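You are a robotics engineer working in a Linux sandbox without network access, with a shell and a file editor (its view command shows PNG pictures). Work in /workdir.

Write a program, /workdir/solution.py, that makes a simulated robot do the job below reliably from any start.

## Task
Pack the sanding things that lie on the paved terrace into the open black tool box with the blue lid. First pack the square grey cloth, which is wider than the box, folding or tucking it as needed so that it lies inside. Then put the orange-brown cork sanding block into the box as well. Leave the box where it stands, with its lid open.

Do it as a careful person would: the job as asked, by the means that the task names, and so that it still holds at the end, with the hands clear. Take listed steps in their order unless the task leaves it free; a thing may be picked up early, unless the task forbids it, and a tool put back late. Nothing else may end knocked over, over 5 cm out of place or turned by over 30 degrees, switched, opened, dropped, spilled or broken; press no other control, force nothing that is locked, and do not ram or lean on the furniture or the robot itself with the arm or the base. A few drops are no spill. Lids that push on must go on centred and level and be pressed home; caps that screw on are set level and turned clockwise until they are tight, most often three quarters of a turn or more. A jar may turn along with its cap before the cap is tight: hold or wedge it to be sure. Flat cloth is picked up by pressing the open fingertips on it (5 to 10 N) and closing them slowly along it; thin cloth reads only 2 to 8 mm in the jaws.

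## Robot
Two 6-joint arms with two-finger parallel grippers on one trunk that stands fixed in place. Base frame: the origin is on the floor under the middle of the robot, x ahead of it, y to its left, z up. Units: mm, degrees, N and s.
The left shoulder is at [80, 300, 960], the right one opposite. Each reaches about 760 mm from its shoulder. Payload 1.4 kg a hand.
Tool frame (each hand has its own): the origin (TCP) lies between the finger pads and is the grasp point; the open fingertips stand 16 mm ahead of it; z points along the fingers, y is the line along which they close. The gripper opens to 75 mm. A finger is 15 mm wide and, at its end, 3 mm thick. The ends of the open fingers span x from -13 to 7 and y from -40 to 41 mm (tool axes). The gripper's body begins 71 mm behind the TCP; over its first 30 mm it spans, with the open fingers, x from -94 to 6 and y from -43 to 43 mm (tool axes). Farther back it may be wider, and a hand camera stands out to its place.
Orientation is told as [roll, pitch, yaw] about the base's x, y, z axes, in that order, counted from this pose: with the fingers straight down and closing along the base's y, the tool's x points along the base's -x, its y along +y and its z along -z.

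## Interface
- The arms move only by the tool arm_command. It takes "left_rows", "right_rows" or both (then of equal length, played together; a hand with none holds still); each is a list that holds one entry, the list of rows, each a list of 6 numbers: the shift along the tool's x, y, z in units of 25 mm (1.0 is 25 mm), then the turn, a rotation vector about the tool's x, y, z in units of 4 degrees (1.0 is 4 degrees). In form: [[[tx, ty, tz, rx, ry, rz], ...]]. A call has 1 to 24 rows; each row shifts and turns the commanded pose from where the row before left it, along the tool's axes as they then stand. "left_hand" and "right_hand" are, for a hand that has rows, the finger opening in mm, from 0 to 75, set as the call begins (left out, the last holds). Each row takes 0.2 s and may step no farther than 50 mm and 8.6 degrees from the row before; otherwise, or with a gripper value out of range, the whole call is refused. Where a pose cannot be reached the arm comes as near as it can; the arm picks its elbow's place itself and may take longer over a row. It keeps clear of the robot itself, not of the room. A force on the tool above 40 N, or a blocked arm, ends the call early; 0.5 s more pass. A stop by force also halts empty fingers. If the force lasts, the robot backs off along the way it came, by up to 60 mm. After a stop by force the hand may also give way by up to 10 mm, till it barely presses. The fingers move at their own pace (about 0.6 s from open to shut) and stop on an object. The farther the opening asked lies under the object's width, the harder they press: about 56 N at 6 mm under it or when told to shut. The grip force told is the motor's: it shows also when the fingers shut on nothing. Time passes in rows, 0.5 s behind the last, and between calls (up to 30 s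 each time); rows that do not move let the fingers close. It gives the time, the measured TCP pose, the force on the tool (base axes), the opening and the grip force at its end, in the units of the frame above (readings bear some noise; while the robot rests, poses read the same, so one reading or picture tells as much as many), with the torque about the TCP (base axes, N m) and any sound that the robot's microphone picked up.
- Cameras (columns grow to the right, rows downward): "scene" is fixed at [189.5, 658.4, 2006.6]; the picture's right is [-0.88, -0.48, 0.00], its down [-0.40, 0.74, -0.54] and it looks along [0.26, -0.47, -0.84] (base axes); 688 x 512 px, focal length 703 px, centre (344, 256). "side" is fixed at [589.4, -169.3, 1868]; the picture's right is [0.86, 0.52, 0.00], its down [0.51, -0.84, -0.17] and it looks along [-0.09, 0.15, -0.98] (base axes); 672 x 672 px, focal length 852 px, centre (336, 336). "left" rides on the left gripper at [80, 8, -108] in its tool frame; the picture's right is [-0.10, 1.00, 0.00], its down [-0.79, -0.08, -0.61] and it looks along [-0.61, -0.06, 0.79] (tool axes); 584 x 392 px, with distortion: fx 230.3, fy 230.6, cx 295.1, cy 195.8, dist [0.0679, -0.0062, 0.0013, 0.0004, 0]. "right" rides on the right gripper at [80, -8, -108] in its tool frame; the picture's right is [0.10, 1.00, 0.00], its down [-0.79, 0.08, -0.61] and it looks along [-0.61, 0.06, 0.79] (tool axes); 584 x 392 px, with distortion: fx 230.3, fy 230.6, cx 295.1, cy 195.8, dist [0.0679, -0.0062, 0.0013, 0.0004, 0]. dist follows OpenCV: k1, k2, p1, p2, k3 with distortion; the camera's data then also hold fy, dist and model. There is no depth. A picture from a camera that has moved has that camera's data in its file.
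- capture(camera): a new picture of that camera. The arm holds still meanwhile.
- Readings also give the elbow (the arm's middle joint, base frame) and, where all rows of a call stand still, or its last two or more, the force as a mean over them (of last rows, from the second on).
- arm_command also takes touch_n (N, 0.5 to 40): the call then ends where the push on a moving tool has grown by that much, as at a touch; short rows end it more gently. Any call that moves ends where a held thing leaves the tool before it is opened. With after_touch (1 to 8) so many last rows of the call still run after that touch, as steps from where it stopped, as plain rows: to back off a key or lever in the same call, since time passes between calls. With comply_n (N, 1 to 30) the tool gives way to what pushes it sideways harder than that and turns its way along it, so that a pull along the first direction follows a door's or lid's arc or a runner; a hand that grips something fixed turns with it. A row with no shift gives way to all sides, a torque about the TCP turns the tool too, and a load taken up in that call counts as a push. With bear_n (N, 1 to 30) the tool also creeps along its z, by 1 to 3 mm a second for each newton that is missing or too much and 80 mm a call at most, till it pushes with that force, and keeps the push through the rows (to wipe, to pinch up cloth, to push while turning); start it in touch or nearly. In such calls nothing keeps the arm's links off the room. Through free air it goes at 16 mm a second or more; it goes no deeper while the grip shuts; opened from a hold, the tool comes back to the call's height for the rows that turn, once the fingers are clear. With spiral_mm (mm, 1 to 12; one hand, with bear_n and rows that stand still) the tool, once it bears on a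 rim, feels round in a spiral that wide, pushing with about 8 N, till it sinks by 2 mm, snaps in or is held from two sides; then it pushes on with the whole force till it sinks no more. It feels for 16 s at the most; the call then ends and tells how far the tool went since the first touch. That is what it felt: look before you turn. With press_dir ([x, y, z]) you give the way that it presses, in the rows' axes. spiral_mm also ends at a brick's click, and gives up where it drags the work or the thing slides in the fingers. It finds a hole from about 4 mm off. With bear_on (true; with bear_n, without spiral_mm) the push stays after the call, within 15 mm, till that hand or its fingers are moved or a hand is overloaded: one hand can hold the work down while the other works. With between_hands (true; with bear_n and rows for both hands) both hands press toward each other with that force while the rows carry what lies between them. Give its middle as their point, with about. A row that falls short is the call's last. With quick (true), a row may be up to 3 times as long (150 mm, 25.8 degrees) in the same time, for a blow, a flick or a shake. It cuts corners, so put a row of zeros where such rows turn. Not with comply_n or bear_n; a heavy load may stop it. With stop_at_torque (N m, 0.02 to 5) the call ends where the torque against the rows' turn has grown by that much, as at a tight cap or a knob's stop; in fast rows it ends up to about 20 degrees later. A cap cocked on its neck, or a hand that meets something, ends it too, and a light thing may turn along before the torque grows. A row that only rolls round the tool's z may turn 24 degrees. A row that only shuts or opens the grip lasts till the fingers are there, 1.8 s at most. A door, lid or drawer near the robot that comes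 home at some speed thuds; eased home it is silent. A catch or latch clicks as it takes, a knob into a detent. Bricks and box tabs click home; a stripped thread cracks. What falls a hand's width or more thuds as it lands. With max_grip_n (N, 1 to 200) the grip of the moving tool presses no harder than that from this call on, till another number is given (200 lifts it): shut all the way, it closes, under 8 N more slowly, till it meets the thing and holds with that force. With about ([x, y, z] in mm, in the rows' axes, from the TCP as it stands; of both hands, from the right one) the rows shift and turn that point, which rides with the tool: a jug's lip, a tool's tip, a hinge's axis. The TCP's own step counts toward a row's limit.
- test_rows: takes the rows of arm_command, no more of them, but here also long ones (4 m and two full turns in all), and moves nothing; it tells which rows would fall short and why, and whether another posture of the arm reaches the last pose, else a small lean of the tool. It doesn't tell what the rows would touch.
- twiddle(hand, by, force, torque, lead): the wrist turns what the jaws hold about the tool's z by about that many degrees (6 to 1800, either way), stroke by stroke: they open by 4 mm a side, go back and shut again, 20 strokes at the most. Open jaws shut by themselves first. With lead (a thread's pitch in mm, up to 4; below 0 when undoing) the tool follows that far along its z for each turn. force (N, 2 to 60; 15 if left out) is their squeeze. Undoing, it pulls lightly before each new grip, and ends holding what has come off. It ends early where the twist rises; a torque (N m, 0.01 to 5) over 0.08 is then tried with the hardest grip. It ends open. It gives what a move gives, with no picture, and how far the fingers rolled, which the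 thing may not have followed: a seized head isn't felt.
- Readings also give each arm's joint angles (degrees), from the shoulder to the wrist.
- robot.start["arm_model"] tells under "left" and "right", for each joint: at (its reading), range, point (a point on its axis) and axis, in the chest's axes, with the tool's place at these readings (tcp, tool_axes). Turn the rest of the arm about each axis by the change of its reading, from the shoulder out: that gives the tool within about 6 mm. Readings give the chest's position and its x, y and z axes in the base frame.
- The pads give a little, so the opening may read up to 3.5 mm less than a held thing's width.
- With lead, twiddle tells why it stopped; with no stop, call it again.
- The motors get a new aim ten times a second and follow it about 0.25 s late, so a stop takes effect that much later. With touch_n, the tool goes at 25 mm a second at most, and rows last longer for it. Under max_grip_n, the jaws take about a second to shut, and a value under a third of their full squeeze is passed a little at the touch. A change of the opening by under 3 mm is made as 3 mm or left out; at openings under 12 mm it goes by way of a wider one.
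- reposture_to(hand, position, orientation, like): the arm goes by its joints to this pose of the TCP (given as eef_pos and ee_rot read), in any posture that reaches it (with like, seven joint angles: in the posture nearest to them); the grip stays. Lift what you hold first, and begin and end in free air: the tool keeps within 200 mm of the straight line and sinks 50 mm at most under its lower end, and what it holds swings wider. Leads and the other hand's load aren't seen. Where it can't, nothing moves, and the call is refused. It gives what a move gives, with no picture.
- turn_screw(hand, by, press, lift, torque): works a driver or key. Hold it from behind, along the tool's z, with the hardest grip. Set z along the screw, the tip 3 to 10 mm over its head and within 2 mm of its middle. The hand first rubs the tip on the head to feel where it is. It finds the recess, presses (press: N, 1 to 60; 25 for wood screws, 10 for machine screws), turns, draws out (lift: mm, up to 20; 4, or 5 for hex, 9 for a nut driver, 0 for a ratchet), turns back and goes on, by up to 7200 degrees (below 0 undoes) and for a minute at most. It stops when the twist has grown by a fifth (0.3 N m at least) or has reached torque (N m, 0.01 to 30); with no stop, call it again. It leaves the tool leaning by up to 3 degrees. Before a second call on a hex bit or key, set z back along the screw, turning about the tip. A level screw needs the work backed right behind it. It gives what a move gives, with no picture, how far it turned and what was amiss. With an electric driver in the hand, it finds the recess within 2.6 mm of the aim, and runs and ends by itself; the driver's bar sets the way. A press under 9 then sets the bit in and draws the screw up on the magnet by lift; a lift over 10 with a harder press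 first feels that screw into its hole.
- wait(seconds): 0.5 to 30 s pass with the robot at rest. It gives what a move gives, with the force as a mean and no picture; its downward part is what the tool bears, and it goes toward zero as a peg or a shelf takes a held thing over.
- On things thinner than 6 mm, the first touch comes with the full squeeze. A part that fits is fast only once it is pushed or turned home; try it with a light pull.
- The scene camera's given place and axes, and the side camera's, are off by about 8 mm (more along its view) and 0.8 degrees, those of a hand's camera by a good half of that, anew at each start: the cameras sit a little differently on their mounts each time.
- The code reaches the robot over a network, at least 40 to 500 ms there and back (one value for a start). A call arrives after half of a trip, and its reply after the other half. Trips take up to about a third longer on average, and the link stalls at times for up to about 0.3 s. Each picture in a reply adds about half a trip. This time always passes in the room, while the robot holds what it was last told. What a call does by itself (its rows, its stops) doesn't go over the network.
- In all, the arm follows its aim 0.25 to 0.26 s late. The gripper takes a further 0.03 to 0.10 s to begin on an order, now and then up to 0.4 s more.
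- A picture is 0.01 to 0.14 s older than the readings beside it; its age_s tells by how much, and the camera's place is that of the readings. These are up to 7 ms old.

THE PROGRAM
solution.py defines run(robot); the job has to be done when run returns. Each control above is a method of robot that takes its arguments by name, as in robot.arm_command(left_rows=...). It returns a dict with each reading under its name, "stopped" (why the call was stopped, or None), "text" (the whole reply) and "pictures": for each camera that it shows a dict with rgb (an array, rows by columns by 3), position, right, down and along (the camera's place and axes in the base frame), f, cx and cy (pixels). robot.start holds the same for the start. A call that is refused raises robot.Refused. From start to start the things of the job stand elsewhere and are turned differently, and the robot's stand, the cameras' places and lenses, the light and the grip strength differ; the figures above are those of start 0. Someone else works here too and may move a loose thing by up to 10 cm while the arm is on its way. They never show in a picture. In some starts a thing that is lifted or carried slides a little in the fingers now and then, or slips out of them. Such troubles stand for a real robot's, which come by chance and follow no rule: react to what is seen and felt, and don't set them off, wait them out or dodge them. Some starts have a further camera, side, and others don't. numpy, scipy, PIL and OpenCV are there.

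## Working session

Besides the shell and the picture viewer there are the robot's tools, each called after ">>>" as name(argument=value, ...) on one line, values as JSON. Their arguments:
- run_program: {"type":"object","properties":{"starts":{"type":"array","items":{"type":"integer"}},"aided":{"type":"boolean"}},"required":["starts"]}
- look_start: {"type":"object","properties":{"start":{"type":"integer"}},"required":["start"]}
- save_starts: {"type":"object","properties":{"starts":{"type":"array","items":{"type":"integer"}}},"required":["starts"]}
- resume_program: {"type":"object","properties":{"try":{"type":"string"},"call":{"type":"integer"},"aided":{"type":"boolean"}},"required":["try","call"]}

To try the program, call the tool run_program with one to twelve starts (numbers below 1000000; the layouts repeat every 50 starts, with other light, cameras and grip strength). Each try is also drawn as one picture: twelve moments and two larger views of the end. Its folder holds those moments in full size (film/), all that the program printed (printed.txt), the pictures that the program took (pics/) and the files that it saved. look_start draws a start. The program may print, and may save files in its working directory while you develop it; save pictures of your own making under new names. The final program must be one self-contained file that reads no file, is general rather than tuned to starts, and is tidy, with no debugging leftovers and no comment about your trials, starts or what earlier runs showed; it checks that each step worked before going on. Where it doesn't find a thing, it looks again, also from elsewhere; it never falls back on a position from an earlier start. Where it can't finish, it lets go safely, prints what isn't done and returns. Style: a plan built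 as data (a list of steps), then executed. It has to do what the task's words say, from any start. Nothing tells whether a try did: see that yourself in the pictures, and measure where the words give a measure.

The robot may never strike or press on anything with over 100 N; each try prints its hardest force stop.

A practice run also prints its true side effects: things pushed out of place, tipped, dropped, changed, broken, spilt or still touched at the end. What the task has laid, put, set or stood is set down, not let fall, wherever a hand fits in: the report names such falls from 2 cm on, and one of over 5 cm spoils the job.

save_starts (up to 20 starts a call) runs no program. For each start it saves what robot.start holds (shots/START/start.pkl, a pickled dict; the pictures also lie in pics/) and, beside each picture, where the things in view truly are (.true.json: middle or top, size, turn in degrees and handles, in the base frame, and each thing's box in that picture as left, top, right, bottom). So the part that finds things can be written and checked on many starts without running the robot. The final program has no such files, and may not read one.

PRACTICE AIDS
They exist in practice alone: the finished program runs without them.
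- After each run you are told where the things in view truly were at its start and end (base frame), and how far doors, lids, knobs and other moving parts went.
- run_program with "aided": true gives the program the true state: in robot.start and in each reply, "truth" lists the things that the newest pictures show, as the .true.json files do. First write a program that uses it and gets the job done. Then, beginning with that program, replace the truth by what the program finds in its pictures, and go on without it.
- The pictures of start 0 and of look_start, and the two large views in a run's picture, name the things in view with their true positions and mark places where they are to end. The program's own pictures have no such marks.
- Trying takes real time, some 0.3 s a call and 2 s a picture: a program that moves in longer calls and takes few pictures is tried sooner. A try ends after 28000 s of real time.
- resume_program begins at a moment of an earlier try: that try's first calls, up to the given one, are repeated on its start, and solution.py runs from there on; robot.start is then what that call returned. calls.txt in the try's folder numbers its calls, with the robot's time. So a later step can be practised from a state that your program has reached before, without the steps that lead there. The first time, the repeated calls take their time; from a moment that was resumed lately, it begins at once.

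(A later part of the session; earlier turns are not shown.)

```bash
cd /workdir && cat src/f_belief.py src/g_arm.py src/h_plan.py
```

```text
# ---------------------------------------------------------------- what is known

class Belief:
    """The places of things and the errors of joints and cameras, in one Kalman filter."""

    def __init__(self):
        self.slots, self.mean, self.cover = {}, np.zeros(0), np.zeros((0, 0))

    def __getitem__(self, name):
        return self.mean[self.slots[name]]

    def assume(self, name, value, spread):
        """Starts these numbers anew, independent of all the others."""
        if name not in self.slots:
            self.slots[name] = len(self.mean) + np.arange(len(spread))
            self.mean, self.cover = (np.pad(a, (0, len(spread))) for a in (self.mean, self.cover))
        slot = self.slots[name]
        self.mean[slot] = value
        self.cover[slot] = self.cover[:, slot] = 0
        self.cover[slot, slot] = np.square(spread)

    def absorb(self, predict, look, play):
        """Learns from a picture; predict gives its view in the thing's frame, as now believed."""
        view, mean, slopes = predict(), self.mean, []
        for step in 1e-4 * np.eye(len(mean)):
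            self.mean = mean + step
            other = predict()
            slopes.append(np.r_[other.eye - view.eye, to_rotvec(other.axes @ view.axes.T)] / 1e-4)
        self.mean, slopes = mean, np.array(slopes)
        before = slopes.T @ self.cover @ slopes + np.diag(play ** 2)
        found = look.register(view, before)
        if found:
            fix, after = found
            gain = self.cover @ slopes @ np.linalg.inv(before)
            self.mean = mean + gain @ fix
            self.cover = self.cover - gain @ (before - after) @ gain.T
            self.last = fix  #DBG
        return bool(found)


# ---------------------------------------------------------------- moving an arm

JOINT_TRAVEL = np.array([450, 450, 350, 220, 160, 80])      # mm a radian, roughly
FRICTION_LAG = np.array([0.22, 0.58, 0.45, 0.35, 0.4, 0.33]) * DEG
ARM_ERROR = np.r_[np.array([0, -0.95, 0.9, 0.4, 0, 0, 1, -0.3, 0.7]) * DEG, -2, 0, 0]
ARM_SPREAD = np.r_[np.array([0.6, 0.5, 0.5, 2.5, 2, 2.2, 0.3, 0.3, 0.3]) * DEG, 2.5, 2.5, 2.5]
MOUNT_SPREAD = np.repeat([4.0, 0.45 * DEG], 3)
ARM_PLAY = np.repeat([1.0, 0.25 * DEG], 3)
STEADY = np.repeat([0.5, 0.05 * DEG], 3)


class Trouble(Exception):
    """A step did not work out; it may be tried again."""


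def between(a, b, count):
    """Even steps from a to b, without a, along a new last axis but one."""
    share = np.linspace(0, 1, count + 1)[1:, None]
    return np.asarray(a)[..., None, :] * (1 - share) + np.asarray(b)[..., None, :] * share


class Arm:
    """Commands one arm. aim is its commanded pose; trim is how far that leads the posture."""

    def __init__(self, robot, name, belief):
        self.robot, self.name, self.belief, self.reading = robot, name, belief, robot.start
        self.motors = Kinematics(robot.start["arm_model"][name],
                                 np.array(robot.start["chest position"]))
        self.side = np.sign(self.motors.base[1])
        self.rest = np.array([75 * self.side, -8, 100, 58, 0, 0]) * DEG
        self.aim, self.trim = self.read_pose(), np.zeros(6)
        self.opening, self.box_views = OPEN, 0
        belief.assume(name + " joints", ARM_ERROR, ARM_SPREAD)
        belief.assume(name, 0, MOUNT_SPREAD)
        self.develop(robot.start["pictures"][name])

    @property
    def kin(self):
        return self.motors.corrected(self.belief[self.name + " joints"])

    def read_pose(self):
        turned = Rotation.from_euler("xyz", self.reading[self.name + "_ee_rot"], degrees=True)
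        return np.array(self.reading[self.name + "_eef_pos"]), turned.as_matrix() @ FINGERS_DOWN

    def posture(self):
        return self.motors.solve(*self.read_pose())[0]

    def pose(self):
        return self.kin.pose(self.posture())

    def width(self):
        return self.reading[self.name + "_gripper_width"]

    def holds(self):
        return self.width() > self.opening + 1.5

    def balls(self, opening=OPEN):
        return hand_balls(opening, 8 * self.side)

    def order(self, rows):
        return {self.name + "_rows": [rows], self.name + "_hand": float(self.opening)}

    def play(self, poses):
        """Sends the poses as rows."""
        for first in range(0, len(poses), 24):
            rows, aim = [], self.aim
            for tcp, axes in poses[first:first + 24]:
                rows.append(np.r_[(tcp - aim[0]) @ aim[1] / 25,
                                  to_rotvec(aim[1].T @ axes) / (4 * DEG)].tolist())
                aim = tcp, axes
            self.reading = self.robot.arm_command(**self.order(rows))
            self.aim = aim
            stopped = self.reading["stopped"] or "short" in self.reading["text"] and "out of reach"
            if stopped:
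                print(self.reading["text"].split("chest axes")[1].split("\n", 1)[1].replace(":", ""))  #DBG
                self.take_aim()
                raise Trouble(f"the {self.name} arm stopped: {stopped}")

    def take_aim(self):
        """Makes the aim known again after the robot has changed it by itself."""
        try:
            self.aim, self.trim = self.read_pose(), np.zeros(6)
            self.reading = self.robot.reposture_to(
                hand=self.name, position=list(self.reading[self.name + "_eef_pos"]),
                orientation=list(self.reading[self.name + "_ee_rot"]),
                like=list(self.reading[self.name + "_joint angles"]))
        except self.robot.Refused as e:
            print('refused', e)  #DBG
            pass

    def pause(self):
        self.play([self.aim] * 4)

    def set_fingers(self, opening):
        self.opening = min(opening, OPEN)
        self.pause()

    def bear_down(self, force, stages):
        """Presses straight down while the fingers go through these (rows, opening) stages."""
        down = (-UP @ self.pose()[1]).tolist()
        for rows, self.opening in stages:
            self.reading = self.robot.arm_command(**self.order([[0.0] * 6] * rows), bear_n=force,
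                                                  press_dir=down)
            print('   bear', self.pose()[0], self.width(), self.reading[self.name + '_ft_force'], self.reading['stopped'] and 'stop')  #DBG
        self.take_aim()

    def follow(self, postures, pace=1.0):
        """Moves through these postures on straight lines of the joints, leading their friction."""
        knots = np.vstack([self.posture(), postures])
        fine = np.vstack([knots[:1], *between(knots[:-1], knots[1:], 200)])
        tcp, axes = self.motors.pose(fine)
        twist = norm(to_rotvec(np.swapaxes(axes[:-1], 1, 2) @ axes[1:]))
        rows = np.r_[0, np.cumsum(np.maximum(norm(np.diff(tcp, axis=0)) / 36, twist / (6 * DEG)))]
        count = int(rows[-1] / pace) + 1
        marks = np.r_[0, np.arange(count) + 0.5, count] / count * rows[-1]
        path = fine[np.minimum(np.searchsorted(rows, marks), len(fine) - 1)]
        lead = FRICTION_LAG * np.tanh(np.diff(path, axis=0) / (0.08 * DEG)) + self.trim
        self.play(list(zip(*self.motors.pose(path[1:] + lead))))

    def settle(self, q, within=2.0):
        """Trims the command until the soft joints come to this posture; returns the miss."""
        for _ in range(2):
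            if norm(self.kin.pose(q)[0] - self.pose()[0]) > within:
                print('      settle', self.kin.pose(q)[0] - self.pose()[0], (q - self.posture()) / DEG)  #DBG
                self.trim = np.clip(self.trim + 0.6 * (q - self.posture()), -0.7 * DEG, 0.7 * DEG)
                self.follow(q)
        return norm(self.kin.pose(q)[0] - self.pose()[0])

    def develop(self, picture):
        """Keeps the picture as a view in the tool frame; the fingertips show how the camera sits."""
        self.sight = View(picture).into(*self.read_pose())
        if self.width() > OPEN - 1:
            self.belief.absorb(self.view_in_tool, FINGER_LOOK, STEADY)
        hand = [self.view_in_tool().paint(piece) for piece in hand_pieces(self.width())]
        self.sight.free = ~grow(np.any(hand, 0), 3)

    def view_in_tool(self):
        return self.sight.moved(self.belief[self.name])

    def view(self):
        """The last picture, as long as the arm has not moved."""
        return self.view_in_tool().out_of(*self.pose())

    def look(self):
        self.develop(self.robot.capture(camera=self.name)["pictures"][self.name])
        if "box" in self.belief.slots:
            self.box_views += self.belief.absorb(
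                lambda: self.view().seen_by(Box(*self.belief["box"])), BOX_LOOK, ARM_PLAY)
            print('   look', self.box_views, self.belief.last / [1, 1, 1, DEG, DEG, DEG], self.belief["box"] / [1, 1, DEG])  #DBG
        return self.view()


# ---------------------------------------------------------------- planning motions

CLUTTER_TOP = TERRACE + 115.0
TRAVEL_HEIGHT = TERRACE + 205.0
TIP_CORNERS = lattice([-7, 7], [-40, 40], [FINGERTIP])
RIM = np.vstack([lattice(np.linspace(-1, 1, 7) * TUB[0], [-TUB[1], TUB[1]], [TUB[2] + 2]),
                 lattice([-TUB[0], TUB[0]], [0], [TUB[2] + 2])])
INSIDE_MARKS = np.vstack([RIM, lattice([-150, -75, 0, 75, 150], [-50, 50], [20])])
BOX_MARKS = np.vstack([RIM, lattice([-210, 0, 210], [150], [330])])
APPROACH = np.array([0, 32])
BERTH_RANGES = [([-160, -60, yaw - 0.9, -0.5, -0.3], [160, 60, yaw + 0.9, 0.5, 0.3])
                for yaw in np.arange(4) * np.pi / 2]
BERTH_RANGES += [([-140, -40, yaw - 0.4, -0.2, low], [140, 40, yaw + 0.4, 0.2, high])
                 for yaw in (0, np.pi)
                 for low, high in ((-1.68, -1.46), (-1.3, -0.3), (0.3, 1.3), (1.46, 1.68))]


class Held(namedtuple("Held", "half origin axes")):
    """The block's frame in the tool's. Between the pads it can slide (x, z) and pivot."""

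    def pose(self):
        return np.zeros(3)

    def at(self, slip):
        pivot = turn(1, slip[2])
        return Held(self.half, pivot @ self.origin + [slip[0], 0, slip[1]], pivot @ self.axes)

    def balls(self):
        inner = lattice(*(np.linspace(15 - h, h - 15, round(h / 15)) for h in self.half))
        return np.vstack([balls(points @ self.axes.T + self.origin, radius) for points, radius in
                          ((inner + UP * self.half, 17), (block_corners(self.half), 2))])


def sinking(axes, half):
    """How far the middle of a block that touches down like this sinks till it rests."""
    upright = abs(axes[..., 2, :])
    return upright @ half - half[np.argmax(upright / half * [0.6, 0.6, 1], -1)]


def hanging_cloth(length):
    """Balls, from the TCP, that cover a cloth hanging down by that much."""
    return balls(xyz(0, 0, [-55, 95 - length, 50 - length]), [25, 55, 40])


class Planner:
    """Chooses postures and ways for one arm, with what it holds, around the box."""

    def __init__(self, arm, box, opening=OPEN, held=None, hanging=None):
        self.arm, self.kin, self.box, self.hanging = arm, arm.kin, box, hanging
        self.hand = arm.balls(opening) if held is None else np.vstack([arm.balls(opening), held])

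    def clearance(self, q):
        """The least gap to the box; an overlap counts the more the deeper it is under the rim."""
        centres, radii = self.kin.body(q, self.hand)
        gaps = self.box.distance(centres) - radii
        depths = np.maximum(TERRACE + TUB[2] - centres[..., 2], 0)
        return (gaps + np.minimum(gaps, 0) * depths / 5).min(-1)

    def squeeze(self, q, room=35.0):
        """A penalty for slow moves close to the box."""
        gap = self.clearance(q)
        return lack(gap, room) + 20 * lack(gap, 12) + 1000 * lack(gap, 5)

    def crowding(self, q, room=50.0):
        """A penalty for travelling near the box, the things around it or the robot's trunk."""
        centres, radii = self.kin.body(q, self.hand)
        penalty = lack((self.box.distance(centres) - radii).min(-1), room)
        hand, radii = centres[..., -len(self.hand):, :], self.hand[:, 3]
        penalty += lack((hand[..., 2] - radii).min(-1), CLUTTER_TOP + 25)
        for column in (self.kin.base[:2], 0, self.kin.base[:2] * [1, -1]):
            penalty += lack(norm(hand[..., :2] - column).min(-1), 150)
        if self.hanging is not None:
            centres = self.kin.pose(q)[0][..., None, :] + self.hanging[:, :3]
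            gaps = np.minimum(self.box.distance(centres), centres[..., 2] - CLUTTER_TOP)
            penalty += lack((gaps - self.hanging[:, 3]).min(-1), 20) / 2
        return penalty

    def near(self, cost, q, span, **effort):
        """The cheapest posture within this span of each joint around q."""
        q = np.clip(q, self.kin.low, self.kin.high)
        return evolve(cost, np.maximum(q - span, self.kin.low), np.minimum(q + span, self.kin.high),
                      **effort)[0]

    def route(self, start, goal):
        """Postures that lead through free air to the goal."""
        line = between(start, goal, 3)

        def vias(detours):
            return np.clip(line[:2] + detours.reshape(-1, 2, 6), self.kin.low, self.kin.high)

        def cost(detours):
            ends = np.ones((len(detours), 1, 1))
            knots = np.concatenate([start * ends, vias(detours), goal * ends], 1)
            lengths = norm(np.diff(knots, axis=1) * JOINT_TRAVEL)
            rated = self.crowding(between(knots[:, :-1], knots[:, 1:], 10))
            return ((lengths * (1 + rated.mean(-1) / 100)).sum(1) + (lengths ** 2).sum(1) / 1000
                    + rated.max((1, 2)) / 2)

        if self.crowding(between(start, goal, 40)).max() < 50:
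            return line
        span = np.tile([0.6, 0.6, 0.7, 0.7, 0.7, 0.9], 2)
        return np.vstack([*vias(evolve(cost, -span, span, first=400, size=50, rounds=45)[0]), goal])

    def climb(self, q, top, extra=lambda tcp: 0):
        """Postures that lead from q, as straight as the box allows, up to this height."""
        path, bottom = [q], self.kin.pose(q)[0][2]
        for z in np.linspace(bottom, top, max(int((top - bottom + 90) / 50), 1))[1:]:
            last, below = path[-1], self.kin.pose(path[-1])[0]

            def cost(c):
                tcp = self.kin.pose(c)[0]
                return (5 * (tcp[:, 2] - z) ** 2 + 0.2 * norm((tcp - below)[:, :2]) ** 2 + extra(tcp)
                        + self.squeeze(between(last, c, 2)).mean(-1)
                        + 0.02 * norm((c - last) * JOINT_TRAVEL) ** 2)

            path.append(self.near(cost, last, 0.35, first=300, size=50, rounds=35))

    def viewpoint(self, targets, distance, like, likeness=1.0):
        """A posture, rather like the given one, from which the camera looks down on the targets."""
        sight, middle = self.arm.view_in_tool(), targets.mean(0)
        margin = blur(~grow(np.pad(~sight.free[1:-1, 1:-1], 1, constant_values=True), 12), 10)

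        def cost(q):
            tcp, axes = self.kin.pose(q)
            eye = tcp + axes @ sight.eye
            shown = sample(margin, sight.project((targets - tcp[:, None]) @ axes))
            shown *= ~self.box_hides(eye[:, None], targets)
            return (3000 * (1 - shown.mean(1)) + (norm(eye - middle) - distance) ** 2 / 40
                    + 1500 * lack(unit(eye - middle)[:, 2], 0.9) + 5 * self.crowding(q)
                    + likeness * norm((q - like) * [300, 300, 300, 300, 300, 300]))

        return self.near(cost, like, np.array([0.9, 1.2, 1.2, 1.4, 1.3, 2.2]), first=1500, size=60)

    def box_hides(self, eye, points):
        eye, points = self.box.to_own(eye), self.box.to_own(points)
        share = (TUB[2] - points[:, 2]) / np.maximum(eye[..., 2] - points[:, 2], 1)
        at_rim = points + (eye - points) * np.maximum(share, 0)[..., None]
        within = [(abs(p[..., :2]) < TUB[:2]).all(-1) for p in (points, at_rim)]
        return LID_SHAPE.hides(eye, points) | (within[0] != within[1])

    def over(self, point, roll=0.0):
        """A posture with the TCP at the point and the tool as upright as the reach allows."""
        tilts = np.arange(0, 90, 3) * DEG
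        q, short = self.kin.solve(point, self.kin.leaning(point, tilts, 0, roll))
        return q[np.argmin(short)]

    def pinch(self, spot, leeway):
        """Postures from about this spot on the cloth up to 45 mm over it, fingertips level."""
        heights = np.array([0, 15, 45])[:, None, None] * UP

        def postures(v):
            place = spot + xyz(v[:, 0], v[:, 1], 0)
            axes = self.kin.leaning(place, 0, 0, v[:, 2]) @ turn(1, v[:, 3])
            return self.kin.solve(place - FINGERTIP * axes[..., 2] + heights, axes)

        def cost(v):
            q, short = postures(v)
            return ((50 * short ** 2 + self.squeeze(q, 25)).sum(0) + norm(v[:, :2]) ** 2
                    + 60 * v[:, 2] ** 2 + 2000 * (v[:, 3] + 0.15) ** 2)

        best, value = evolve(cost, [-leeway, -leeway, -1.9, -0.8], [leeway, leeway, 1.9, 0.5],
                             first=1000, size=60)
        if value > 20000:
            raise Trouble("the cloth lies where the hand can't get at it")
        return postures(best[None])[0][:, 0]

    def cloth_delivery(self, end, length):
        """Postures from where the cloth is let go, near this end of the box, up till it hangs free."""

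        def off_centre(tcp):
            wanted = np.clip(50 + 0.55 * (tcp[:, 2] - TERRACE - TUB[2]), 50, TUB[1] - 5)
            depth = self.box.depth_within(tcp)
            return 3 * lack(depth, wanted) + 0.3 * lack(depth, TUB[1])

        def posture(v):
            tcp = self.box.to_base(v[:, :3])
            return self.kin.solve(tcp, self.kin.leaning(tcp, *v[:, 3:].T))

        def cost(v):
            q, short = posture(v)
            return (50 * short ** 2 + self.squeeze(q) + off_centre(self.box.to_base(v[:, :3]))
                    + 0.02 * (v[:, 0] - 95 * end) ** 2 + 0.3 * (v[:, 2] - 70) ** 2
                    + 100 * norm(v[:, 3:5]) ** 2)

        ranges = [([-160, -60, 70, -0.4, -1.2, roll], [160, 60, 120, 1.3, 1.2, roll + 2.4])
                  for roll in (-2.4, 0)]
        best = evolve_each(cost, ranges, first=1500, size=70, rounds=70)
        return self.climb(posture(best[None])[0][0], TERRACE + TUB[2] + length + 10, off_centre)

    def grasp(self, block, grips):
        """Postures at each grip and on the way to it, their shortfall, and the block in the hand.

        A grip is: which way round, place along the block, fingertip height, pitch and side lean.
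        """
        way, along, height, pitch, lean = grips.T
        squared = turn(2, way) @ turn(1, pitch) @ FINGERS_DOWN
        axes = turn(0, lean) @ squared
        lowest = (axes[..., 2, :] @ TIP_CORNERS.T).min(-1)
        tcp = xyz(along * block.half[0], 0, 2 * (block.half[2] - BLOCK[2]) + height - lowest)
        back = np.multiply.outer(APPROACH, unit(turn(0, lean)[..., 2] - 0.5 * axes[..., 2]))
        line = tcp - 0.6 * FINGERTIP * axes[..., 2] * [0, 1, 0] + back
        in_tool = np.swapaxes(squared, -1, -2)
        return (*self.kin.solve(block.to_base(line), block.axes @ axes),
                Held(block.half, -(in_tool @ tcp[..., None])[..., 0], in_tool))

    def rate_grips(self, block, grips):
        line, short, held = self.grasp(block, grips)
        centres, radii = self.kin.body(line[0], self.hand)
        litter = np.minimum(norm((centres - block.origin)[..., :2]) + radii - 85, 60)
        return held, (300 * short[0] ** 2 + 100 * short[1] ** 2 + 3 * self.squeeze(line, 24).max(0)
                      + lack(centres[..., 2] - radii, block.origin[2] + litter).max(-1)
                      + (grips[:, 1:] - [0, 7, 0, 0]) ** 2 @ [800, 6, 400, 15000])

    def rate_berths(self, held, heap, berths):
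        """A berth is how the block meets the box's floor: x, y, yaw, roll and pitch.

        Where the hand can't get deep enough to lay it flat, it sets it on its far end.
        """
        x, y, yaw, roll, pitch = berths.T
        lying = turn(2, self.box.yaw + yaw) @ turn(0, roll) @ turn(1, pitch)
        corners = block_corners(held.half) @ np.swapaxes(lying, -1, -2)
        place = self.box.to_base(xyz(x, y, TUB_FLOOR + 1 - corners[..., 2].min(-1)))
        axes = lying @ np.swapaxes(held.axes, -1, -2)
        q, short = self.kin.solve(place - (axes @ held.origin[..., None])[..., 0], axes)
        fall = sinking(lying, held.half)
        return q, (300 * short ** 2 + self.squeeze(q) + 200 * (roll ** 2 + pitch ** 2)
                   + 800 * ramp(fall, 13, 20) + 10 * fall + 300 * lack(43, fall)
                   + 3 * lack(self.box.depth_within(place[..., None, :] + corners).min(-1), 32)
                   + 0.08 * lack(norm((place - heap)[..., :2]), 150))

    def grip_for(self, block, heap):
        """The grip that suits both taking the block up and setting it down, and that berth."""

        def cost(v):
            held, rating = self.rate_grips(block, v[:, :5])
            return rating + self.rate_berths(held, heap, v[:, 5:])[1]

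        ranges = [([way, -0.75, 6, -0.85, -0.2, *low], [way, 0.75, 14, 0.6, 0.2, *high])
                  for way in (0, np.pi) for low, high in BERTH_RANGES]
        return np.split(evolve_each(cost, ranges, first=2500, size=80, rounds=150), 2)

    def berth_for(self, held, heap, planned):
        """The best berth for the block as it is now held."""
        nearby = planned + np.outer([-1, 1], [15, 15, 0.1, 0.1, 0.15])
        return evolve_each(lambda v: self.rate_berths(held, heap, v)[1], [nearby, *BERTH_RANGES],
                           first=1000, size=60, rounds=70)
```

```bash
cd /workdir && cat src/i_scene.py src/j_steps.py; cat dev/lib.py dev/ed.py dev/spy.py dev/mkinj.py; ls dev runs
```

```text
# ---------------------------------------------------------------- looking around

class Scene:
    """The robot's two arms and fixed cameras, and the box between them."""

    def __init__(self, robot):
        self.robot, self.belief = robot, Belief()
        self.arms = [Arm(robot, name, self.belief) for name in ("left", "right")]
        self.cameras = [name for name in ("side", "scene") if name in robot.start["pictures"]]
        for name in self.cameras:
            self.belief.assume(name, 0, 2 * MOUNT_SPREAD)

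    @property
    def box(self):
        return Box(*self.belief["box"]) if "box" in self.belief.slots else None

    def adopt(self, box):
        self.belief.assume("box", box.pose(), [50, 50, 0.2])
        for arm in self.arms:
            arm.box_views = min(arm.box_views, 1)

    def planner(self, arm, **load):
        return Planner(arm, self.box, **load)

    def travel(self, arm, goal, pace=1.0, **load):
        arm.trim = np.zeros(6)
        arm.follow(self.planner(arm, **load).route(arm.posture(), goal), pace)

    def overview(self):
        """Views of the fixed cameras. Finds the box anew if it isn't where it was."""
        sights = {name: View(self.robot.capture(camera=name)["pictures"][name])
                  for name in self.cameras}
        for arm in self.arms:
            centres, radii = arm.kin.body(arm.posture(), arm.balls())
            for sight in sights.values():
                sight.blank_balls(centres, radii + 20)

        def view(name):
            return sights[name].moved(self.belief[name])

        known = self.box
        seen = [BOX_LOOK.find(view(name), known) for name in self.cameras]
        seen = [box for box in seen if box]
        if seen and (not known or min(box.shift_from(known) for box in seen) > 12):
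            print('box anew', seen[0].pose())  #DBG
            self.adopt(seen[0])
            for name in self.cameras:
                self.belief.absorb(lambda: view(name).seen_by(self.box), BOX_LOOK, STEADY)
        return [view(name) for name in self.cameras]

    def look_at(self, arm, targets, distance, roll=0.0, like=None, likeness=1.0):
        """Takes the hand's camera to where it sees the targets, and returns its view."""
        planner = self.planner(arm)
        if like is None:
            like = planner.over(np.r_[(2 * targets.mean(0) + arm.motors.base)[:2] / 3,
                                      TRAVEL_HEIGHT + 60], roll)
        self.travel(arm, planner.viewpoint(targets, distance, like, likeness))
        return arm.look()

    def calibrate(self, arm):
        """Learns the arm's errors by looking at the box from several postures."""
        for roll, distance in ((1.2, 430), (-1.2, 400), (0, 330), (0.6, 480), (-0.6, 350)):
            if arm.box_views < 3:
                self.look_at(arm, self.box.to_base(BOX_MARKS), distance, arm.side * roll)
        if arm.box_views < 2:
            raise Trouble(f"the {arm.name} hand's camera does not make out the box")

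    def rise(self, arm, top=TRAVEL_HEIGHT, **load):
        """Takes the hand up into free air."""
        if arm.pose()[0][2] < top - 30:
            arm.follow(self.planner(arm, **load).climb(arm.posture(), top), 0.5)

    def free_hand(self, arm):
        """Lets go, rises and opens the fingers wide."""
        if arm.holds():
            arm.set_fingers(arm.width() + 25)
        self.rise(arm, opening=arm.opening)
        if arm.opening < OPEN:
            arm.set_fingers(OPEN)

    def stow(self, arm):
        if abs(arm.posture() - arm.rest).max() > 0.1:
            self.free_hand(arm)
            self.travel(arm, arm.rest)

    def survey(self):
        """Views of the fixed cameras with both arms out of the way."""
        for arm in self.arms:
            self.stow(arm)
        return self.overview()

    def look_into_box(self, arm):
        """Views of the box from this hand and from the fixed cameras."""
        self.free_hand(arm)
        close = self.look_at(arm, self.box.to_base(INSIDE_MARKS), 340, like=arm.posture(), likeness=0.3)
        return [close, *self.survey()]

    def take_turn(self, point):
        """Gives the arm nearer to this point the room over the terrace, and returns it."""
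        arm, other = sorted(self.arms, key=lambda arm: norm(arm.motors.base - point))
        self.stow(other)
        return arm


# ---------------------------------------------------------------- the job

SEARCH_SPOTS = xyz([500, 620, 400], [400, 250, 600], TERRACE)       # on the left side
MIRROR = np.array([1, -1, 1])


def square(middle, half):
    return middle + lattice([-half, 0, half], [-half, 0, half], [0])


class Packing:
    """The steps of the job. Each raises Trouble where it didn't work out.

    way_up and way_in are postures, lowest first, over where a thing was taken and in the box.
    """

    def __init__(self, robot):
        self.scene = Scene(robot)
        self.arm = self.scene.arms[0]
        self.cloth = self.heap = self.block = self.grip = self.berth = self.held = None
        self.way_up = self.way_in = self.lost_at = None

    def lift_hands(self):
        """Up and a little outward, which is away from whatever stands between the hands."""
        for arm in self.scene.arms:
            (tcp, axes), facing = arm.pose(), turn(2, arm.posture()[0])
            tilted = facing @ turn(1, -np.arange(0, 45, 3) * DEG) @ facing.T @ axes
            q, short = arm.kin.solve(tcp + 75 * UP, tilted)
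            arm.follow(q[np.argmin(short)] + [arm.side * 7 * DEG, 0, 0, 0, 0, 0], 0.5)

    def find_box(self):
        scene = self.scene
        scene.overview()
        for arm in scene.arms:
            box = None if scene.box else BOX_LOOK.find(arm.look())
            if box:
                scene.adopt(box)
        if not scene.box:
            raise Trouble("the tool box is not to be seen")

    def calibrate(self):
        self.scene.calibrate(self.arm)

    def expect_hold(self):
        if not self.arm.holds():
            self.lost_at = self.arm.pose()[0]
            raise Trouble("the hand is empty")

    # ------------------------------------------------------------ the cloth

    def find_cloth(self):
        scene = self.scene
        views = scene.survey()
        seen = find_cloth(views, scene.box, self.lost_at)
        hints = [seen.middle if seen else best_cell(flat_cloth_scores(views, scene.box))]
        for spot in [*hints, *SEARCH_SPOTS, *SEARCH_SPOTS * MIRROR]:
            views.append(scene.look_at(scene.take_turn(spot), square(spot, 150), 380))
            self.cloth = find_cloth(views, scene.box, self.lost_at)
            if self.cloth:
                self.arm = scene.take_turn(self.cloth.middle)
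                return
        raise Trouble("the cloth is not to be seen")

    def reach_for_cloth(self):
        scene, arm = self.scene, self.arm
        view = scene.look_at(arm, square(self.cloth.middle, 140), 330)
        self.cloth = find_cloth([view], scene.box, self.lost_at) or self.cloth
        planner = scene.planner(arm)
        pinch = planner.pinch(self.cloth.middle, 90 if self.cloth.flat else 15)
        self.way_up = np.vstack([pinch[:-1], planner.climb(pinch[-1], TRAVEL_HEIGHT - 30)])
        scene.travel(arm, self.way_up[-1])
        arm.follow(self.way_up[:0:-1], 0.5)
        arm.settle(self.way_up[1], 4)
        if self.cloth.flat:
            scores = flat_cloth_scores([arm.look()], scene.box)
            print('  hover', best_cell(scores), scores.max(), scores[norm(CELLS - self.cloth.middle) < 25].max())  #DBG
            if scores.max() > scores[norm(CELLS - self.cloth.middle) < 25].max() + 0.08:
                raise Trouble("the cloth has been moved")

    def pinch_cloth(self):
        if self.cloth.flat:
            self.arm.follow(self.way_up[0], 0.15)
        self.arm.bear_down(7, [(6, OPEN), (3, 55), (3, 35), (3, 15), (4, 0)])

    def hang(self):
        """How far the cloth may hang down from the fingers."""
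        return 215 + (norm((self.arm.kin.pose(self.way_up[0])[0] - self.cloth.middle)[:2])
                      if self.cloth.flat else 130)

    def lift_cloth(self):
        self.expect_hold()
        self.scene.rise(self.arm, CLUTTER_TOP + 20 + self.hang(), opening=10)
        self.expect_hold()

    def lower_cloth(self):
        scene, arm = self.scene, self.arm
        scene.overview()
        end = np.sign(scene.box.axes[:, 0] @ [0.3, arm.side, 0])
        self.way_in = scene.planner(arm, opening=30).cloth_delivery(end, self.hang())
        scene.travel(arm, self.way_in[-1], 0.6, opening=10, hanging=hanging_cloth(self.hang()))
        arm.settle(self.way_in[-1], 4)
        arm.pause()
        self.expect_hold()
        arm.follow(self.way_in[::-1], 0.3)

    def release_cloth(self):
        self.lost_at = self.arm.pose()[0]
        self.arm.set_fingers(35)
        self.arm.follow(self.way_in, 0.4)

    def check_cloth(self):
        views, box = self.scene.look_into_box(self.arm), self.scene.box
        if len(cloth_on_rim(views, box)):
            raise Trouble("the cloth hangs over the rim")
        self.heap = cloth_in_box(views, box)
        if self.heap is None:
            raise Trouble("the cloth is not in the box")

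    # ------------------------------------------------------------ the sanding block

    def find_block(self):
        scene = self.scene
        seen = [find_block(view, scene.box) for view in scene.survey()]
        hints = [block.origin for block in seen if block]
        for spot in [*hints, *SEARCH_SPOTS * MIRROR, *SEARCH_SPOTS]:
            view = scene.look_at(scene.take_turn(spot), square(spot, 90), 330)
            self.block = find_block(view, scene.box)
            if self.block:
                self.arm = scene.take_turn(self.block.origin)
                return
        raise Trouble("the sanding block is not to be seen")

    def measure_block(self, view):
        """Places the block by the hand's last picture; returns how far that moves it."""
        scene, arm, before = self.scene, self.arm, self.block
        block = find_block(view, scene.box)
        if not block:
            raise Trouble("the sanding block is no longer where it was")
        half_turns = np.pi * round((before.yaw - block.yaw) / np.pi)
        scene.belief.assume("block", block.pose() + [0, 0, half_turns], [20, 20, 0.2])
        scene.belief.absorb(lambda: behind_box(arm.view(), scene.box).seen_by(
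            block.at(scene.belief["block"])), block.look, ARM_PLAY)
        self.block = block.at(scene.belief["block"])
        print('block', self.block.pose() / [1, 1, DEG], scene.belief.last / [1, 1, 1, DEG, DEG, DEG])  #DBG
        return self.block.shift_from(before)

    def reach_for_block(self):
        scene, arm = self.scene, self.arm
        self.measure_block(scene.look_at(arm, square(self.block.origin, 70), 260))
        planner = scene.planner(arm)
        self.grip, self.berth = planner.grip_for(self.block, self.heap)
        line = planner.grasp(self.block, self.grip)[0]
        print('plan', self.grip / [DEG, 1 / 55, 1, DEG, DEG], planner.clearance(line))  #DBG
        self.way_up = np.vstack([line[0], planner.climb(line[1], TRAVEL_HEIGHT)])
        scene.travel(arm, self.way_up[-1])
        arm.follow(self.way_up[:1:-1], 0.5)

    def grip_block(self):
        scene, arm = self.scene, self.arm
        for level in (1, 1, 0):
            if self.measure_block(arm.look()) > 22:
                raise Trouble("the sanding block has been moved")
            line, _, self.held = scene.planner(arm).grasp(self.block, self.grip)
            arm.follow(line[level], 0.25)
            miss = arm.settle(line[level])
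            print('  tcp', self.block.to_own(arm.pose()[0]), miss)  #DBG
        if miss > 9:
            raise Trouble("the fingers did not get down beside the block")
        arm.set_fingers(2 * self.block.half[1] - 12)
        print('  grip', arm.width())  #DBG
        if abs(arm.width() - 2 * self.block.half[1]) > 5:
            raise Trouble("the fingers did not close squarely on the block")

    def lift_block(self):
        self.expect_hold()
        self.scene.rise(self.arm, held=self.held.balls())
        self.expect_hold()

    def measure_hold(self):
        """Looks how the block sits between the fingers."""
        self.arm.look()
        look, view, before = self.block.look, self.arm.view_in_tool(), self.held
        self.held = max(before, look.fit(view, before), key=lambda h: look.match(view.seen_by(h)))
        print('  hold', look.match(view.seen_by(before)), look.match(view.seen_by(self.held)), self.held.origin - before.origin, to_rotvec(self.held.axes @ before.axes.T) / DEG)  #DBG

    def carry_block(self):
        scene, arm = self.scene, self.arm
        scene.overview()
        for _ in range(2):
            self.measure_hold()
            planner = scene.planner(arm, opening=arm.width() + 6, held=self.held.balls())
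            self.berth = planner.berth_for(self.held, self.heap, self.berth)
            self.way_in = planner.climb(planner.rate_berths(self.held, self.heap, self.berth)[0],
                                        TRAVEL_HEIGHT + 40)
            print('  berth', self.berth / [1, 1, DEG, DEG, DEG], planner.clearance(self.way_in))  #DBG
            scene.travel(arm, self.way_in[-1], 0.6, held=self.held.balls())
            self.expect_hold()

    def lower_block(self):
        arm = self.arm
        arm.follow(self.way_in[:0:-1], 0.3)
        arm.settle(self.way_in[1], 3)
        arm.follow(self.way_in[0], 0.2)
        print('  down', arm.pose()[0] - arm.kin.pose(self.way_in[0])[0], arm.reading[arm.name + '_ft_force'])  #DBG
        arm.bear_down(3, [(3, arm.opening)])
        tcp, axes = arm.pose()
        cover = self.held.balls()
        gap = (tcp[2] + cover[:, :3] @ axes[2] - cover[:, 3]).min() - TERRACE - TUB_FLOOR
        print('  gap', gap, arm.look() and '')  #DBG
        if gap > (40 if norm((tcp - self.heap)[:2]) < 130 else 12):
            raise Trouble("the sanding block did not get down to the box's floor")

    def release_block(self):
        self.arm.set_fingers(self.arm.width() + 8)
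        self.arm.follow(self.way_in, 0.3)

    def check_block(self):
        views, box = self.scene.look_into_box(self.arm), self.scene.box
        if not any(block_in_box(view, box) for view in views):
            raise Trouble("the sanding block is not in the box")

    # ------------------------------------------------------------ giving up

    def put_back(self):
        """Sets what the hand still holds down where it was taken from."""
        scene, arm = self.scene, self.arm
        if arm.holds():
            scene.rise(arm, TRAVEL_HEIGHT + 40)
            scene.travel(arm, self.way_up[-1], 0.5, hanging=hanging_cloth(100))
            arm.follow(self.way_up[::-1], 0.3)

    def withdraw(self):
        if self.scene.box:
            self.scene.stow(self.arm)


Step = namedtuple("Step", "action what again")       # again: where to go on after trouble

PLAN = [
    Step(Packing.lift_hands, "lift the hands", Packing.find_box),
    Step(Packing.find_box, "find the tool box", Packing.lift_hands),
    Step(Packing.find_cloth, "find the cloth", Packing.find_cloth),
    Step(Packing.calibrate, "calibrate the arm for the cloth", Packing.find_cloth),
    Step(Packing.reach_for_cloth, "reach for the cloth", Packing.find_cloth),
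    Step(Packing.pinch_cloth, "pinch the cloth", Packing.find_cloth),
    Step(Packing.lift_cloth, "lift the cloth", Packing.check_cloth),
    Step(Packing.lower_cloth, "lower the cloth into the box", Packing.lift_cloth),
    Step(Packing.release_cloth, "release the cloth", Packing.check_cloth),
    Step(Packing.check_cloth, "see that the cloth lies inside", Packing.find_cloth),
    Step(Packing.find_block, "find the sanding block", Packing.find_block),
    Step(Packing.calibrate, "calibrate the arm for the block", Packing.find_block),
    Step(Packing.reach_for_block, "reach for the block", Packing.find_block),
    Step(Packing.grip_block, "grip the block", Packing.find_block),
    Step(Packing.lift_block, "lift the block", Packing.check_block),
    Step(Packing.carry_block, "carry the block over the box", Packing.lift_block),
    Step(Packing.lower_block, "set the block down in the box", Packing.lift_block),
    Step(Packing.release_block, "release the block", Packing.check_block),
    Step(Packing.check_block, "see that the block lies inside", Packing.find_block),
]
GIVING_UP = [Step(Packing.put_back, "put back what is held", None),
             Step(Packing.withdraw, "take the hand away", None)]
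TRIES = 5


def attempt(robot, job, step):
    try:
        robot.step = step.what  #DBG
        step.action(job)
    except (Trouble, robot.Refused) as trouble:
        print(f"Could not {step.what}: {trouble}")
        return False
    return True


def run(robot):
    job, index, failures = Packing(robot), 0, [0] * len(PLAN)
    robot.job = job  #DBG
    while index < len(PLAN):
        if attempt(robot, job, PLAN[index]):
            index += 1
            continue
        failures[index] += 1
        if failures[index] == TRIES:
            for step in GIVING_UP:
                attempt(robot, job, step)
            print("Not done:", "; ".join(step.what for step in PLAN[index:]))
            return
        index = [step.action for step in PLAN].index(PLAN[index].again)
    print("Done: the cloth and the sanding block lie in the tool box.")
import sys,time,glob;sys.path.insert(0,'/workdir/dev')
from data import *
from mont import mont
for f in sorted(glob.glob('/workdir/src/*.py')): exec(compile(open(f).read(),f,'exec'))
np.set_printoptions(precision=1,suppress=True,linewidth=200)
def joints(d,hand,K): return K.solve(np.array(d[hand+'_eef_pos']),Rotation.from_euler('xyz',d[hand+'_ee_rot'],degrees=True).as_matrix()@FINGERS_DOWN)[0]
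def fixedview(d,cam):
    v=View(d['pictures'][cam])
    for hand in ('left','right'):
        K=Kinematics(d['arm_model'][hand],np.array(d['chest position']))
        c,r=K.body(joints(d,hand,K),hand_balls(75));v.blank_balls(c,r+20)
    return v
wrap=lambda a,p=360:(a+p/2)%p-p/2
def drawbox(v,box,im=None,col=(255,0,0)):
    im=v.rgb.astype(np.uint8).copy() if im is None else im
    for sh in (LID_SHAPE,TUB_SHAPE):
        p,_=sh.outline(box.to_own(v.eye))
        for u in v.project(box.to_base(p)): cv2.circle(im,tuple(int(round(x)) for x in u),1,col,-1)
    return im
def pic(path):
    d=json.load(open(path[:-4]+'.json'));d['rgb']=cv2.imread(path)[...,::-1].copy();return d
class Rb:
    def capture(s,camera): return {'pictures':{camera:s.pic}}
_runs={}
def shots(run):
    if run not in _runs:
        _runs[run]=pickle.load(open(f'/workdir/runs/{run}/shots.pkl','rb'))+([f for f in sorted(glob.glob(f'/workdir/runs/{run}/pics/*.png')) if '/000_' not in f],)
    return _runs[run]
def shot(run,n):
    """scene and view as the program had them at picture #n (1-based)"""
    global print
    start,S,files=shots(run);cam,step,p,bel,rds,truth=S[n-1];assert cam in files[n-1].split('/')[-1]
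    import builtins;print=lambda *a:None
    r=Rb();r.start=start;sc=Scene(r);sc.belief.__dict__.update(copy.deepcopy(bel));r.pic=dict(p,rgb=cv2.imread(files[n-1])[...,::-1].copy())
    for A,rd in zip(sc.arms,rds): A.reading=rd
    sc.arm=([A for A in sc.arms if A.name==cam]+[None])[0];sc.truth=truth;sc.step=step
    if sc.arm: v=sc.arm.look()
    else:
        v=View(r.pic)
        for A in sc.arms:
            c,rr=A.kin.body(A.posture(),A.balls());v.blank_balls(c,rr+20)
        v=v.moved(sc.belief[cam])
    print=builtins.print
    return sc,v
def dots(im,px,col):
    for u in px: cv2.circle(im,tuple(int(round(x)) for x in u),1,col,-1)
def show(v):
    im=v.rgb.astype(np.uint8).copy();im[grow(v.free,1)&~v.free]=(0,255,255);return im
def sub(f,a,b):
    import glob
    f=glob.glob(f'/workdir/src/{f}_*.py')[0] if len(f)==1 else f
    s=open(f).read();assert s.count(a)==1,(f,a,s.count(a));open(f,'w').write(s.replace(a,b))
def cut(f,a,b,new):
    import glob
    f=glob.glob(f'/workdir/src/{f}_*.py')[0]
    s=open(f).read();i=s.index(a);j=s.index(b,i+1) if b else len(s);open(f,'w').write(s[:i]+new+s[j:])


import pickle, builtins, traceback, zlib
np.set_printoptions(precision=1, suppress=True, linewidth=200)
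_run, _log = run, []
class Spy:
    step = ''
    def __init__(s, r):
        s.r, s.Refused, s.start, s.shots, s.t, s.truth = r, r.Refused, dict(r.start), [], 0, {}
        if NOSIDE: s.start['pictures'] = {k: v for k, v in s.start['pictures'].items() if k != 'side'}
        s.note(s.start)
    def note(s, out):
        for t in out.get('truth') or []:
            if t['name'] in ('rag', 'tool box', 'sanding block'):
                v = np.r_[t['centre'], t.get('yaw') or 0]; old = s.truth.get(t['name'])
                if old is None or abs(v - old).max() > 1.5:
                    s.truth[t['name']] = v; print('      TRUE', t['name'], v, t.get('top_z', ''))
    def __getattr__(s, name):
        def call(**k):
            out = getattr(s.r, name)(**k); s.t = out.get('time', s.t); s.note(out)
            if name == 'capture' and 'job' in s.__dict__:
                sc = s.job.scene; p = dict(out['pictures'][k['camera']]); p.pop('rgb')
                s.shots.append((k['camera'], s.step, p, copy.deepcopy(sc.belief.__dict__), [{a: b for a, b in A.reading.items() if a != 'pictures'} for A in sc.arms], dict(s.truth)))
            return out
        return call
_play, _moves = Arm.play, []
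def play(self, poses, *a, **k):
    qs = np.array([self.motors.solve(*p)[0] for p in [self.aim] + poses]); q0 = self.posture()
    _play(self, poses, *a, **k)
    if 'bear_n' not in k: _moves.append((self.name, self.robot.step, qs, q0, self.posture()))
Arm.play = play
def run(robot):
    global print
    spy = None
    def print(*a):
        _log.append(f"{spy.t if spy else 0:.0f} #{len(spy.shots) if spy else 0} " + ' '.join(f'{x:.2f}' if isinstance(x, (float, np.floating)) else str(x) for x in a))
        if ':' in _log[-1] or 'one.' in _log[-1]: builtins.print(_log[-1][:230])
    spy = Spy(robot)
    try: _run(spy)
    except Exception: builtins.print(traceback.format_exc()[-900:])
    print('end'); pickle.dump(_moves, open('moves.pkl', 'wb'))
    open('log.txt', 'w').write('\n'.join(_log) + '\n')
    pickle.dump(({k: v for k, v in spy.start.items()}, spy.shots), open('shots.pkl', 'wb'))
import sys
from data import *
m=eval(sys.argv[1]);t={tuple(load(s%50)[1]['tool box']['centre'][:2]):v for s,v in m.items()}
open('/tmp/inj.py','w').write(open('inject.py').read().replace('_MODES = {}',f'_MODES = {t}')+(open(sys.argv[2]).read() if len(sys.argv)>2 else ''))
dev:
armview.py
boxview.py
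calib.py
collect.py
collect_end.py
data.py
ed.py
feas.py
handview.py
inject.py
k0.py
lib.py
mkinj.py
mont.py
spy.py
t.py
t_ard.py
t_ard2.py
t_ard3.py
t_blk.py
t_box.py
t_bundle.py
t_col.py
t_cork.py
t_drop.py
t_fric.py
t_gather.py
t_joint.py
t_kf.py
t_par.py
t_par2.py
t_plan.py
t_plan2.py
t_plan3.py
t_reg.py
t_rise.py
t_shape.py
t_stand.py
t_tip.py
t_tip2.py
t_tip3.py
tmp.py

runs:
004_start4
005_start17
006_start12
006_start28
006_start47
007_start0
007_start13
008_start1
008_start17
008_start2
008_start24
008_start26
008_start29
008_start3
008_start42
008_start5
008_start8
009_start11
009_start24
009_start26
009_start5
009_start7
009_start8
010_start15
010_start2
010_start24
010_start5
010_start7
011_start50
011_start53
011_start54
011_start56
011_start59
011_start62
011_start66
011_start69
```

```bash
cd /workdir/dev && cat t_drop.py inject.py collect_end.py mont.py data.py; cat tmp.py; cat ../runs/011_start54/log.txt | cut -c1-160
```

```text
from lib import *
ims=[]
for s in sys.argv[1:]:
  run=f'011_start{s}'
  for n in (10,11,12,13):
    sc,v=shot(run,n);c=sc.truth['rag'][:3];u,w=v.project(c).astype(int);H=int(230*v.focal[0]/((c-v.eye)@v.axes[:,2]))
    im=show(v);m=cloth_colour(v)>.5;im[grow(m,1)&~m]=(255,0,0)
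    ims.append(np.pad(im,((400,400),(400,400),(0,0)))[400+w-H:400+w+H,400+u-H:400+u+H])
mont(ims,'../pics/a.jpg',4,340,340)


_MODES = {}
def _mode(job):
    c = job.scene.robot.truth['tool box']
    return min(_MODES.items(), key=lambda kv: abs(np.array(kv[0]) - c[:2]).sum())[1]
_lower, _done = Packing.lower_cloth, []
def lower_cloth(self):
    if _done: return _lower(self)
    _done.append(1)
    scene, arm = self.scene, self.arm
    x, y, z = _mode(self)
    end = np.sign(scene.box.axes[:, 0] @ [0.3, arm.side, 0])
    P = scene.planner(arm)
    p = scene.box.to_base([x * end, y, 350]) if x else arm.pose()[0] + [y, 0, 0]
    scene.travel(arm, P.over(p), 0.6, opening=10, hanging=hanging_cloth(215))
    p[2] = TERRACE + z
    arm.follow(P.over(p), 0.5)
    arm.set_fingers(40); arm.set_fingers(0)
    raise Trouble("practice drop")
PLAN[:] = [Step(*[lower_cloth if f is _lower else f for f in s]) for s in PLAN]
def gather(self):
    self.lost_at = self.arm.pose()[0]
    self.scene.look_into_box(self.arm)
    c = self.scene.robot.truth['rag'][:3] * [1, 1, 0] + [0, 0, 805]
    self.scene.look_at(self.arm, square(c, 150), 380)
PLAN[8:] = [Step(gather, 'gather', gather)]
PLAN[7] = PLAN[7]._replace(again=gather)
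import sys
from PIL import Image, ImageDraw
def mont(files,out,cols=3,w=584,h=None,labels=None):
    ims=[Image.open(f).convert('RGB') if isinstance(f,str) else Image.fromarray(f) for f in files]
    h=h or int(w*.72)
    W=Image.new('RGB',(w*cols,h*((len(ims)+cols-1)//cols)))
    for i,im in enumerate(ims):
        k=min(w/im.width,h/im.height); im=im.resize((int(im.width*k),int(im.height*k)),Image.LANCZOS)
        t=labels[i] if labels else (files[i].split('/')[-1] if isinstance(files[i],str) else '')
        ImageDraw.Draw(im).text((3,3),str(t),fill=(255,0,0)); W.paste(im,(i%cols*w,i//cols*h))
    W.save(out,quality=90)
if __name__=='__main__': mont(sys.argv[4:],sys.argv[1],int(sys.argv[2]),int(sys.argv[3]))
import pickle,json,glob,os,numpy as np
def load(s):
    d=pickle.load(open(f'/workdir/shots/{s}/start.pkl','rb'));T={}
    for f in glob.glob(f'/workdir/shots/{s}/pics/*.true.json'):
        for t in json.load(open(f))['things']: T[t['name']]=t
    return d,T
ALL=sorted(int(x) for x in os.listdir('/workdir/shots') if os.path.exists(f'/workdir/shots/{x}/start.pkl'))
def proj(c,P):
    d=P-c['position'];z=d@c['along'];return np.stack([c['cx']+c['f']*(d@c['right'])/z,c['cy']+c['f']*(d@c['down'])/z],-1)
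from lib import *
for run in sorted(os.path.basename(p) for p in glob.glob('../runs/009*')+glob.glob('../runs/01*')):
    o=[];o2=[];o3=[]
    for n,s in enumerate(shots(run)[1],1):
        if s[0]!='left': continue
        sc,v=shot(run,n);st=int(run.split('start')[1]);c=np.array(load(st%50)[1]['rag']['centre'])
        red, green, blue = np.moveaxis(np.log(blur(v.rgb, 0.7) + 8), 2, 0);raw=red-blue;cast=np.median(raw-v.tint[...,0])
        hand=~grow(v.free,12);l=np.log(blur(v.rgb,1.5)+1);raw1=l[...,0]-l[...,2];ref=np.median(raw1[hand]);o.append(ref)
        px=v.project(CELLS);ok=sample(behind_box(v,sc.box).free,px)>.99;d=abs(CELLS-c)[...,:2].max(-1);cl=ok&(d<110)
        if s[1] in('find the cloth','reach for the cloth'): o2.append(np.median(sample(raw,px)[cl])-ref)
        if s[1] in ('see that the cloth lies inside','check the cloth'):
            u,w=v.project(sc.truth['rag'][:3]+[0,0,20]).astype(int);o3=[np.median(raw[w-12:w+12,u-12:u+12])-ref,np.median(v.shade[w-12:w+12,u-12:u+12])-np.percentile(v.shade[v.free],85)]
    print(run,np.round(np.array(o)*100),np.round(np.array(o2)*100),np.round(np.array(o3)*100))
0 #0       TRUE rag [559. 389. 803.   0.] 806.00
0 #0       TRUE tool box [576. -11. 861. -84.] 
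0 #0       TRUE sanding block [ 510. -309.  815.  -22.] 
4 #2 box anew [569.7   1.3   4.8]
15 #4 cloth [556. 404. 805.] 0.82
19 #5    look 1 [-0.1 -0.1 -0.3 -0.4 -1.2 -0.1] [577.7  -1.5 276.6]
19 #5 cloth [560. 400. 805.] 0.71
24 #6    look 2 [-16.    3.8   0.6   0.3   0.7  -1.1] [576.  -10.6 276.7]
30 #7    look 3 [ 0.2 -2.2  1.4  0.   0.3 -0. ] [577.6 -10.6 276.8]
37 #8    look 4 [ 0.8 -0.8  0.4 -0.  -0.2 -0.1] [577.4 -10.3 276.7]
37 #8 cloth [560. 400. 805.] 0.65
42 #8       settle [ 3.1 -0.1  6.5] [-0.1 -0.5 -0.6  0.1 -0.   0.2]
43 #8       settle [-3.  -0.5 -6.7] [ 0.   0.4  0.7 -0.2 -0.  -0.3]
44 #9    look 4 [ 0.3  0.5  0.1  0.  -0.  -0. ] [577.4 -10.3 276.7]
44 #9   hover [552. 392. 805.] 0.14 0.14
48 #9    bear [557.4 399.9 819.2] 75.00 [8.8, 1.3, 7.1] None
51 #9    bear [557.9 401.3 817.7] 54.30 [4.5, 0.3, 8.9] None
53 #9       TRUE rag [560. 391. 805.   0.] 830.00
53 #9    bear [559.1 401.4 817.9] 33.40 [2.4, 1.7, 9.7] None
55 #9    bear [560.  401.6 817.8] 14.30 [-5.3, -0.7, 8.3] None
61 #9       TRUE rag [561. 393. 807.   0.] 838.00
61 #9    bear [560.3 401.8 817.5] 8.50 [-1.8, -0.2, 9.6] None
67 #9       TRUE rag [ 581.  408. 1085.    0.] 1169.00
70 #9       TRUE rag [ 569.  187. 1073.    0.] 1157.00
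71 #9       TRUE rag [ 569.  186. 1080.    0.] 1165.00
72 #9       TRUE rag [578. 179. 874.   0.] 937.00
74 #9 Could not lower the cloth into the box: practice drop
78 #10    look 5 [-0.1  0.9 -0.8 -0.   0.3  0.3] [577.1 -10.4 276.7]
88 #13    look 6 [-0.9 -0.6 -0.5 -0.1 -0.2  0.1] [577.2 -11.3 276.6]
88 #13 Done: the cloth and the sanding block lie in the tool box.
88 #13 end
```

```bash
cd /workdir/dev && rm -f ../pics/a.jpg && python t_drop.py 50 54 56 62
```

```text
(no output)
```

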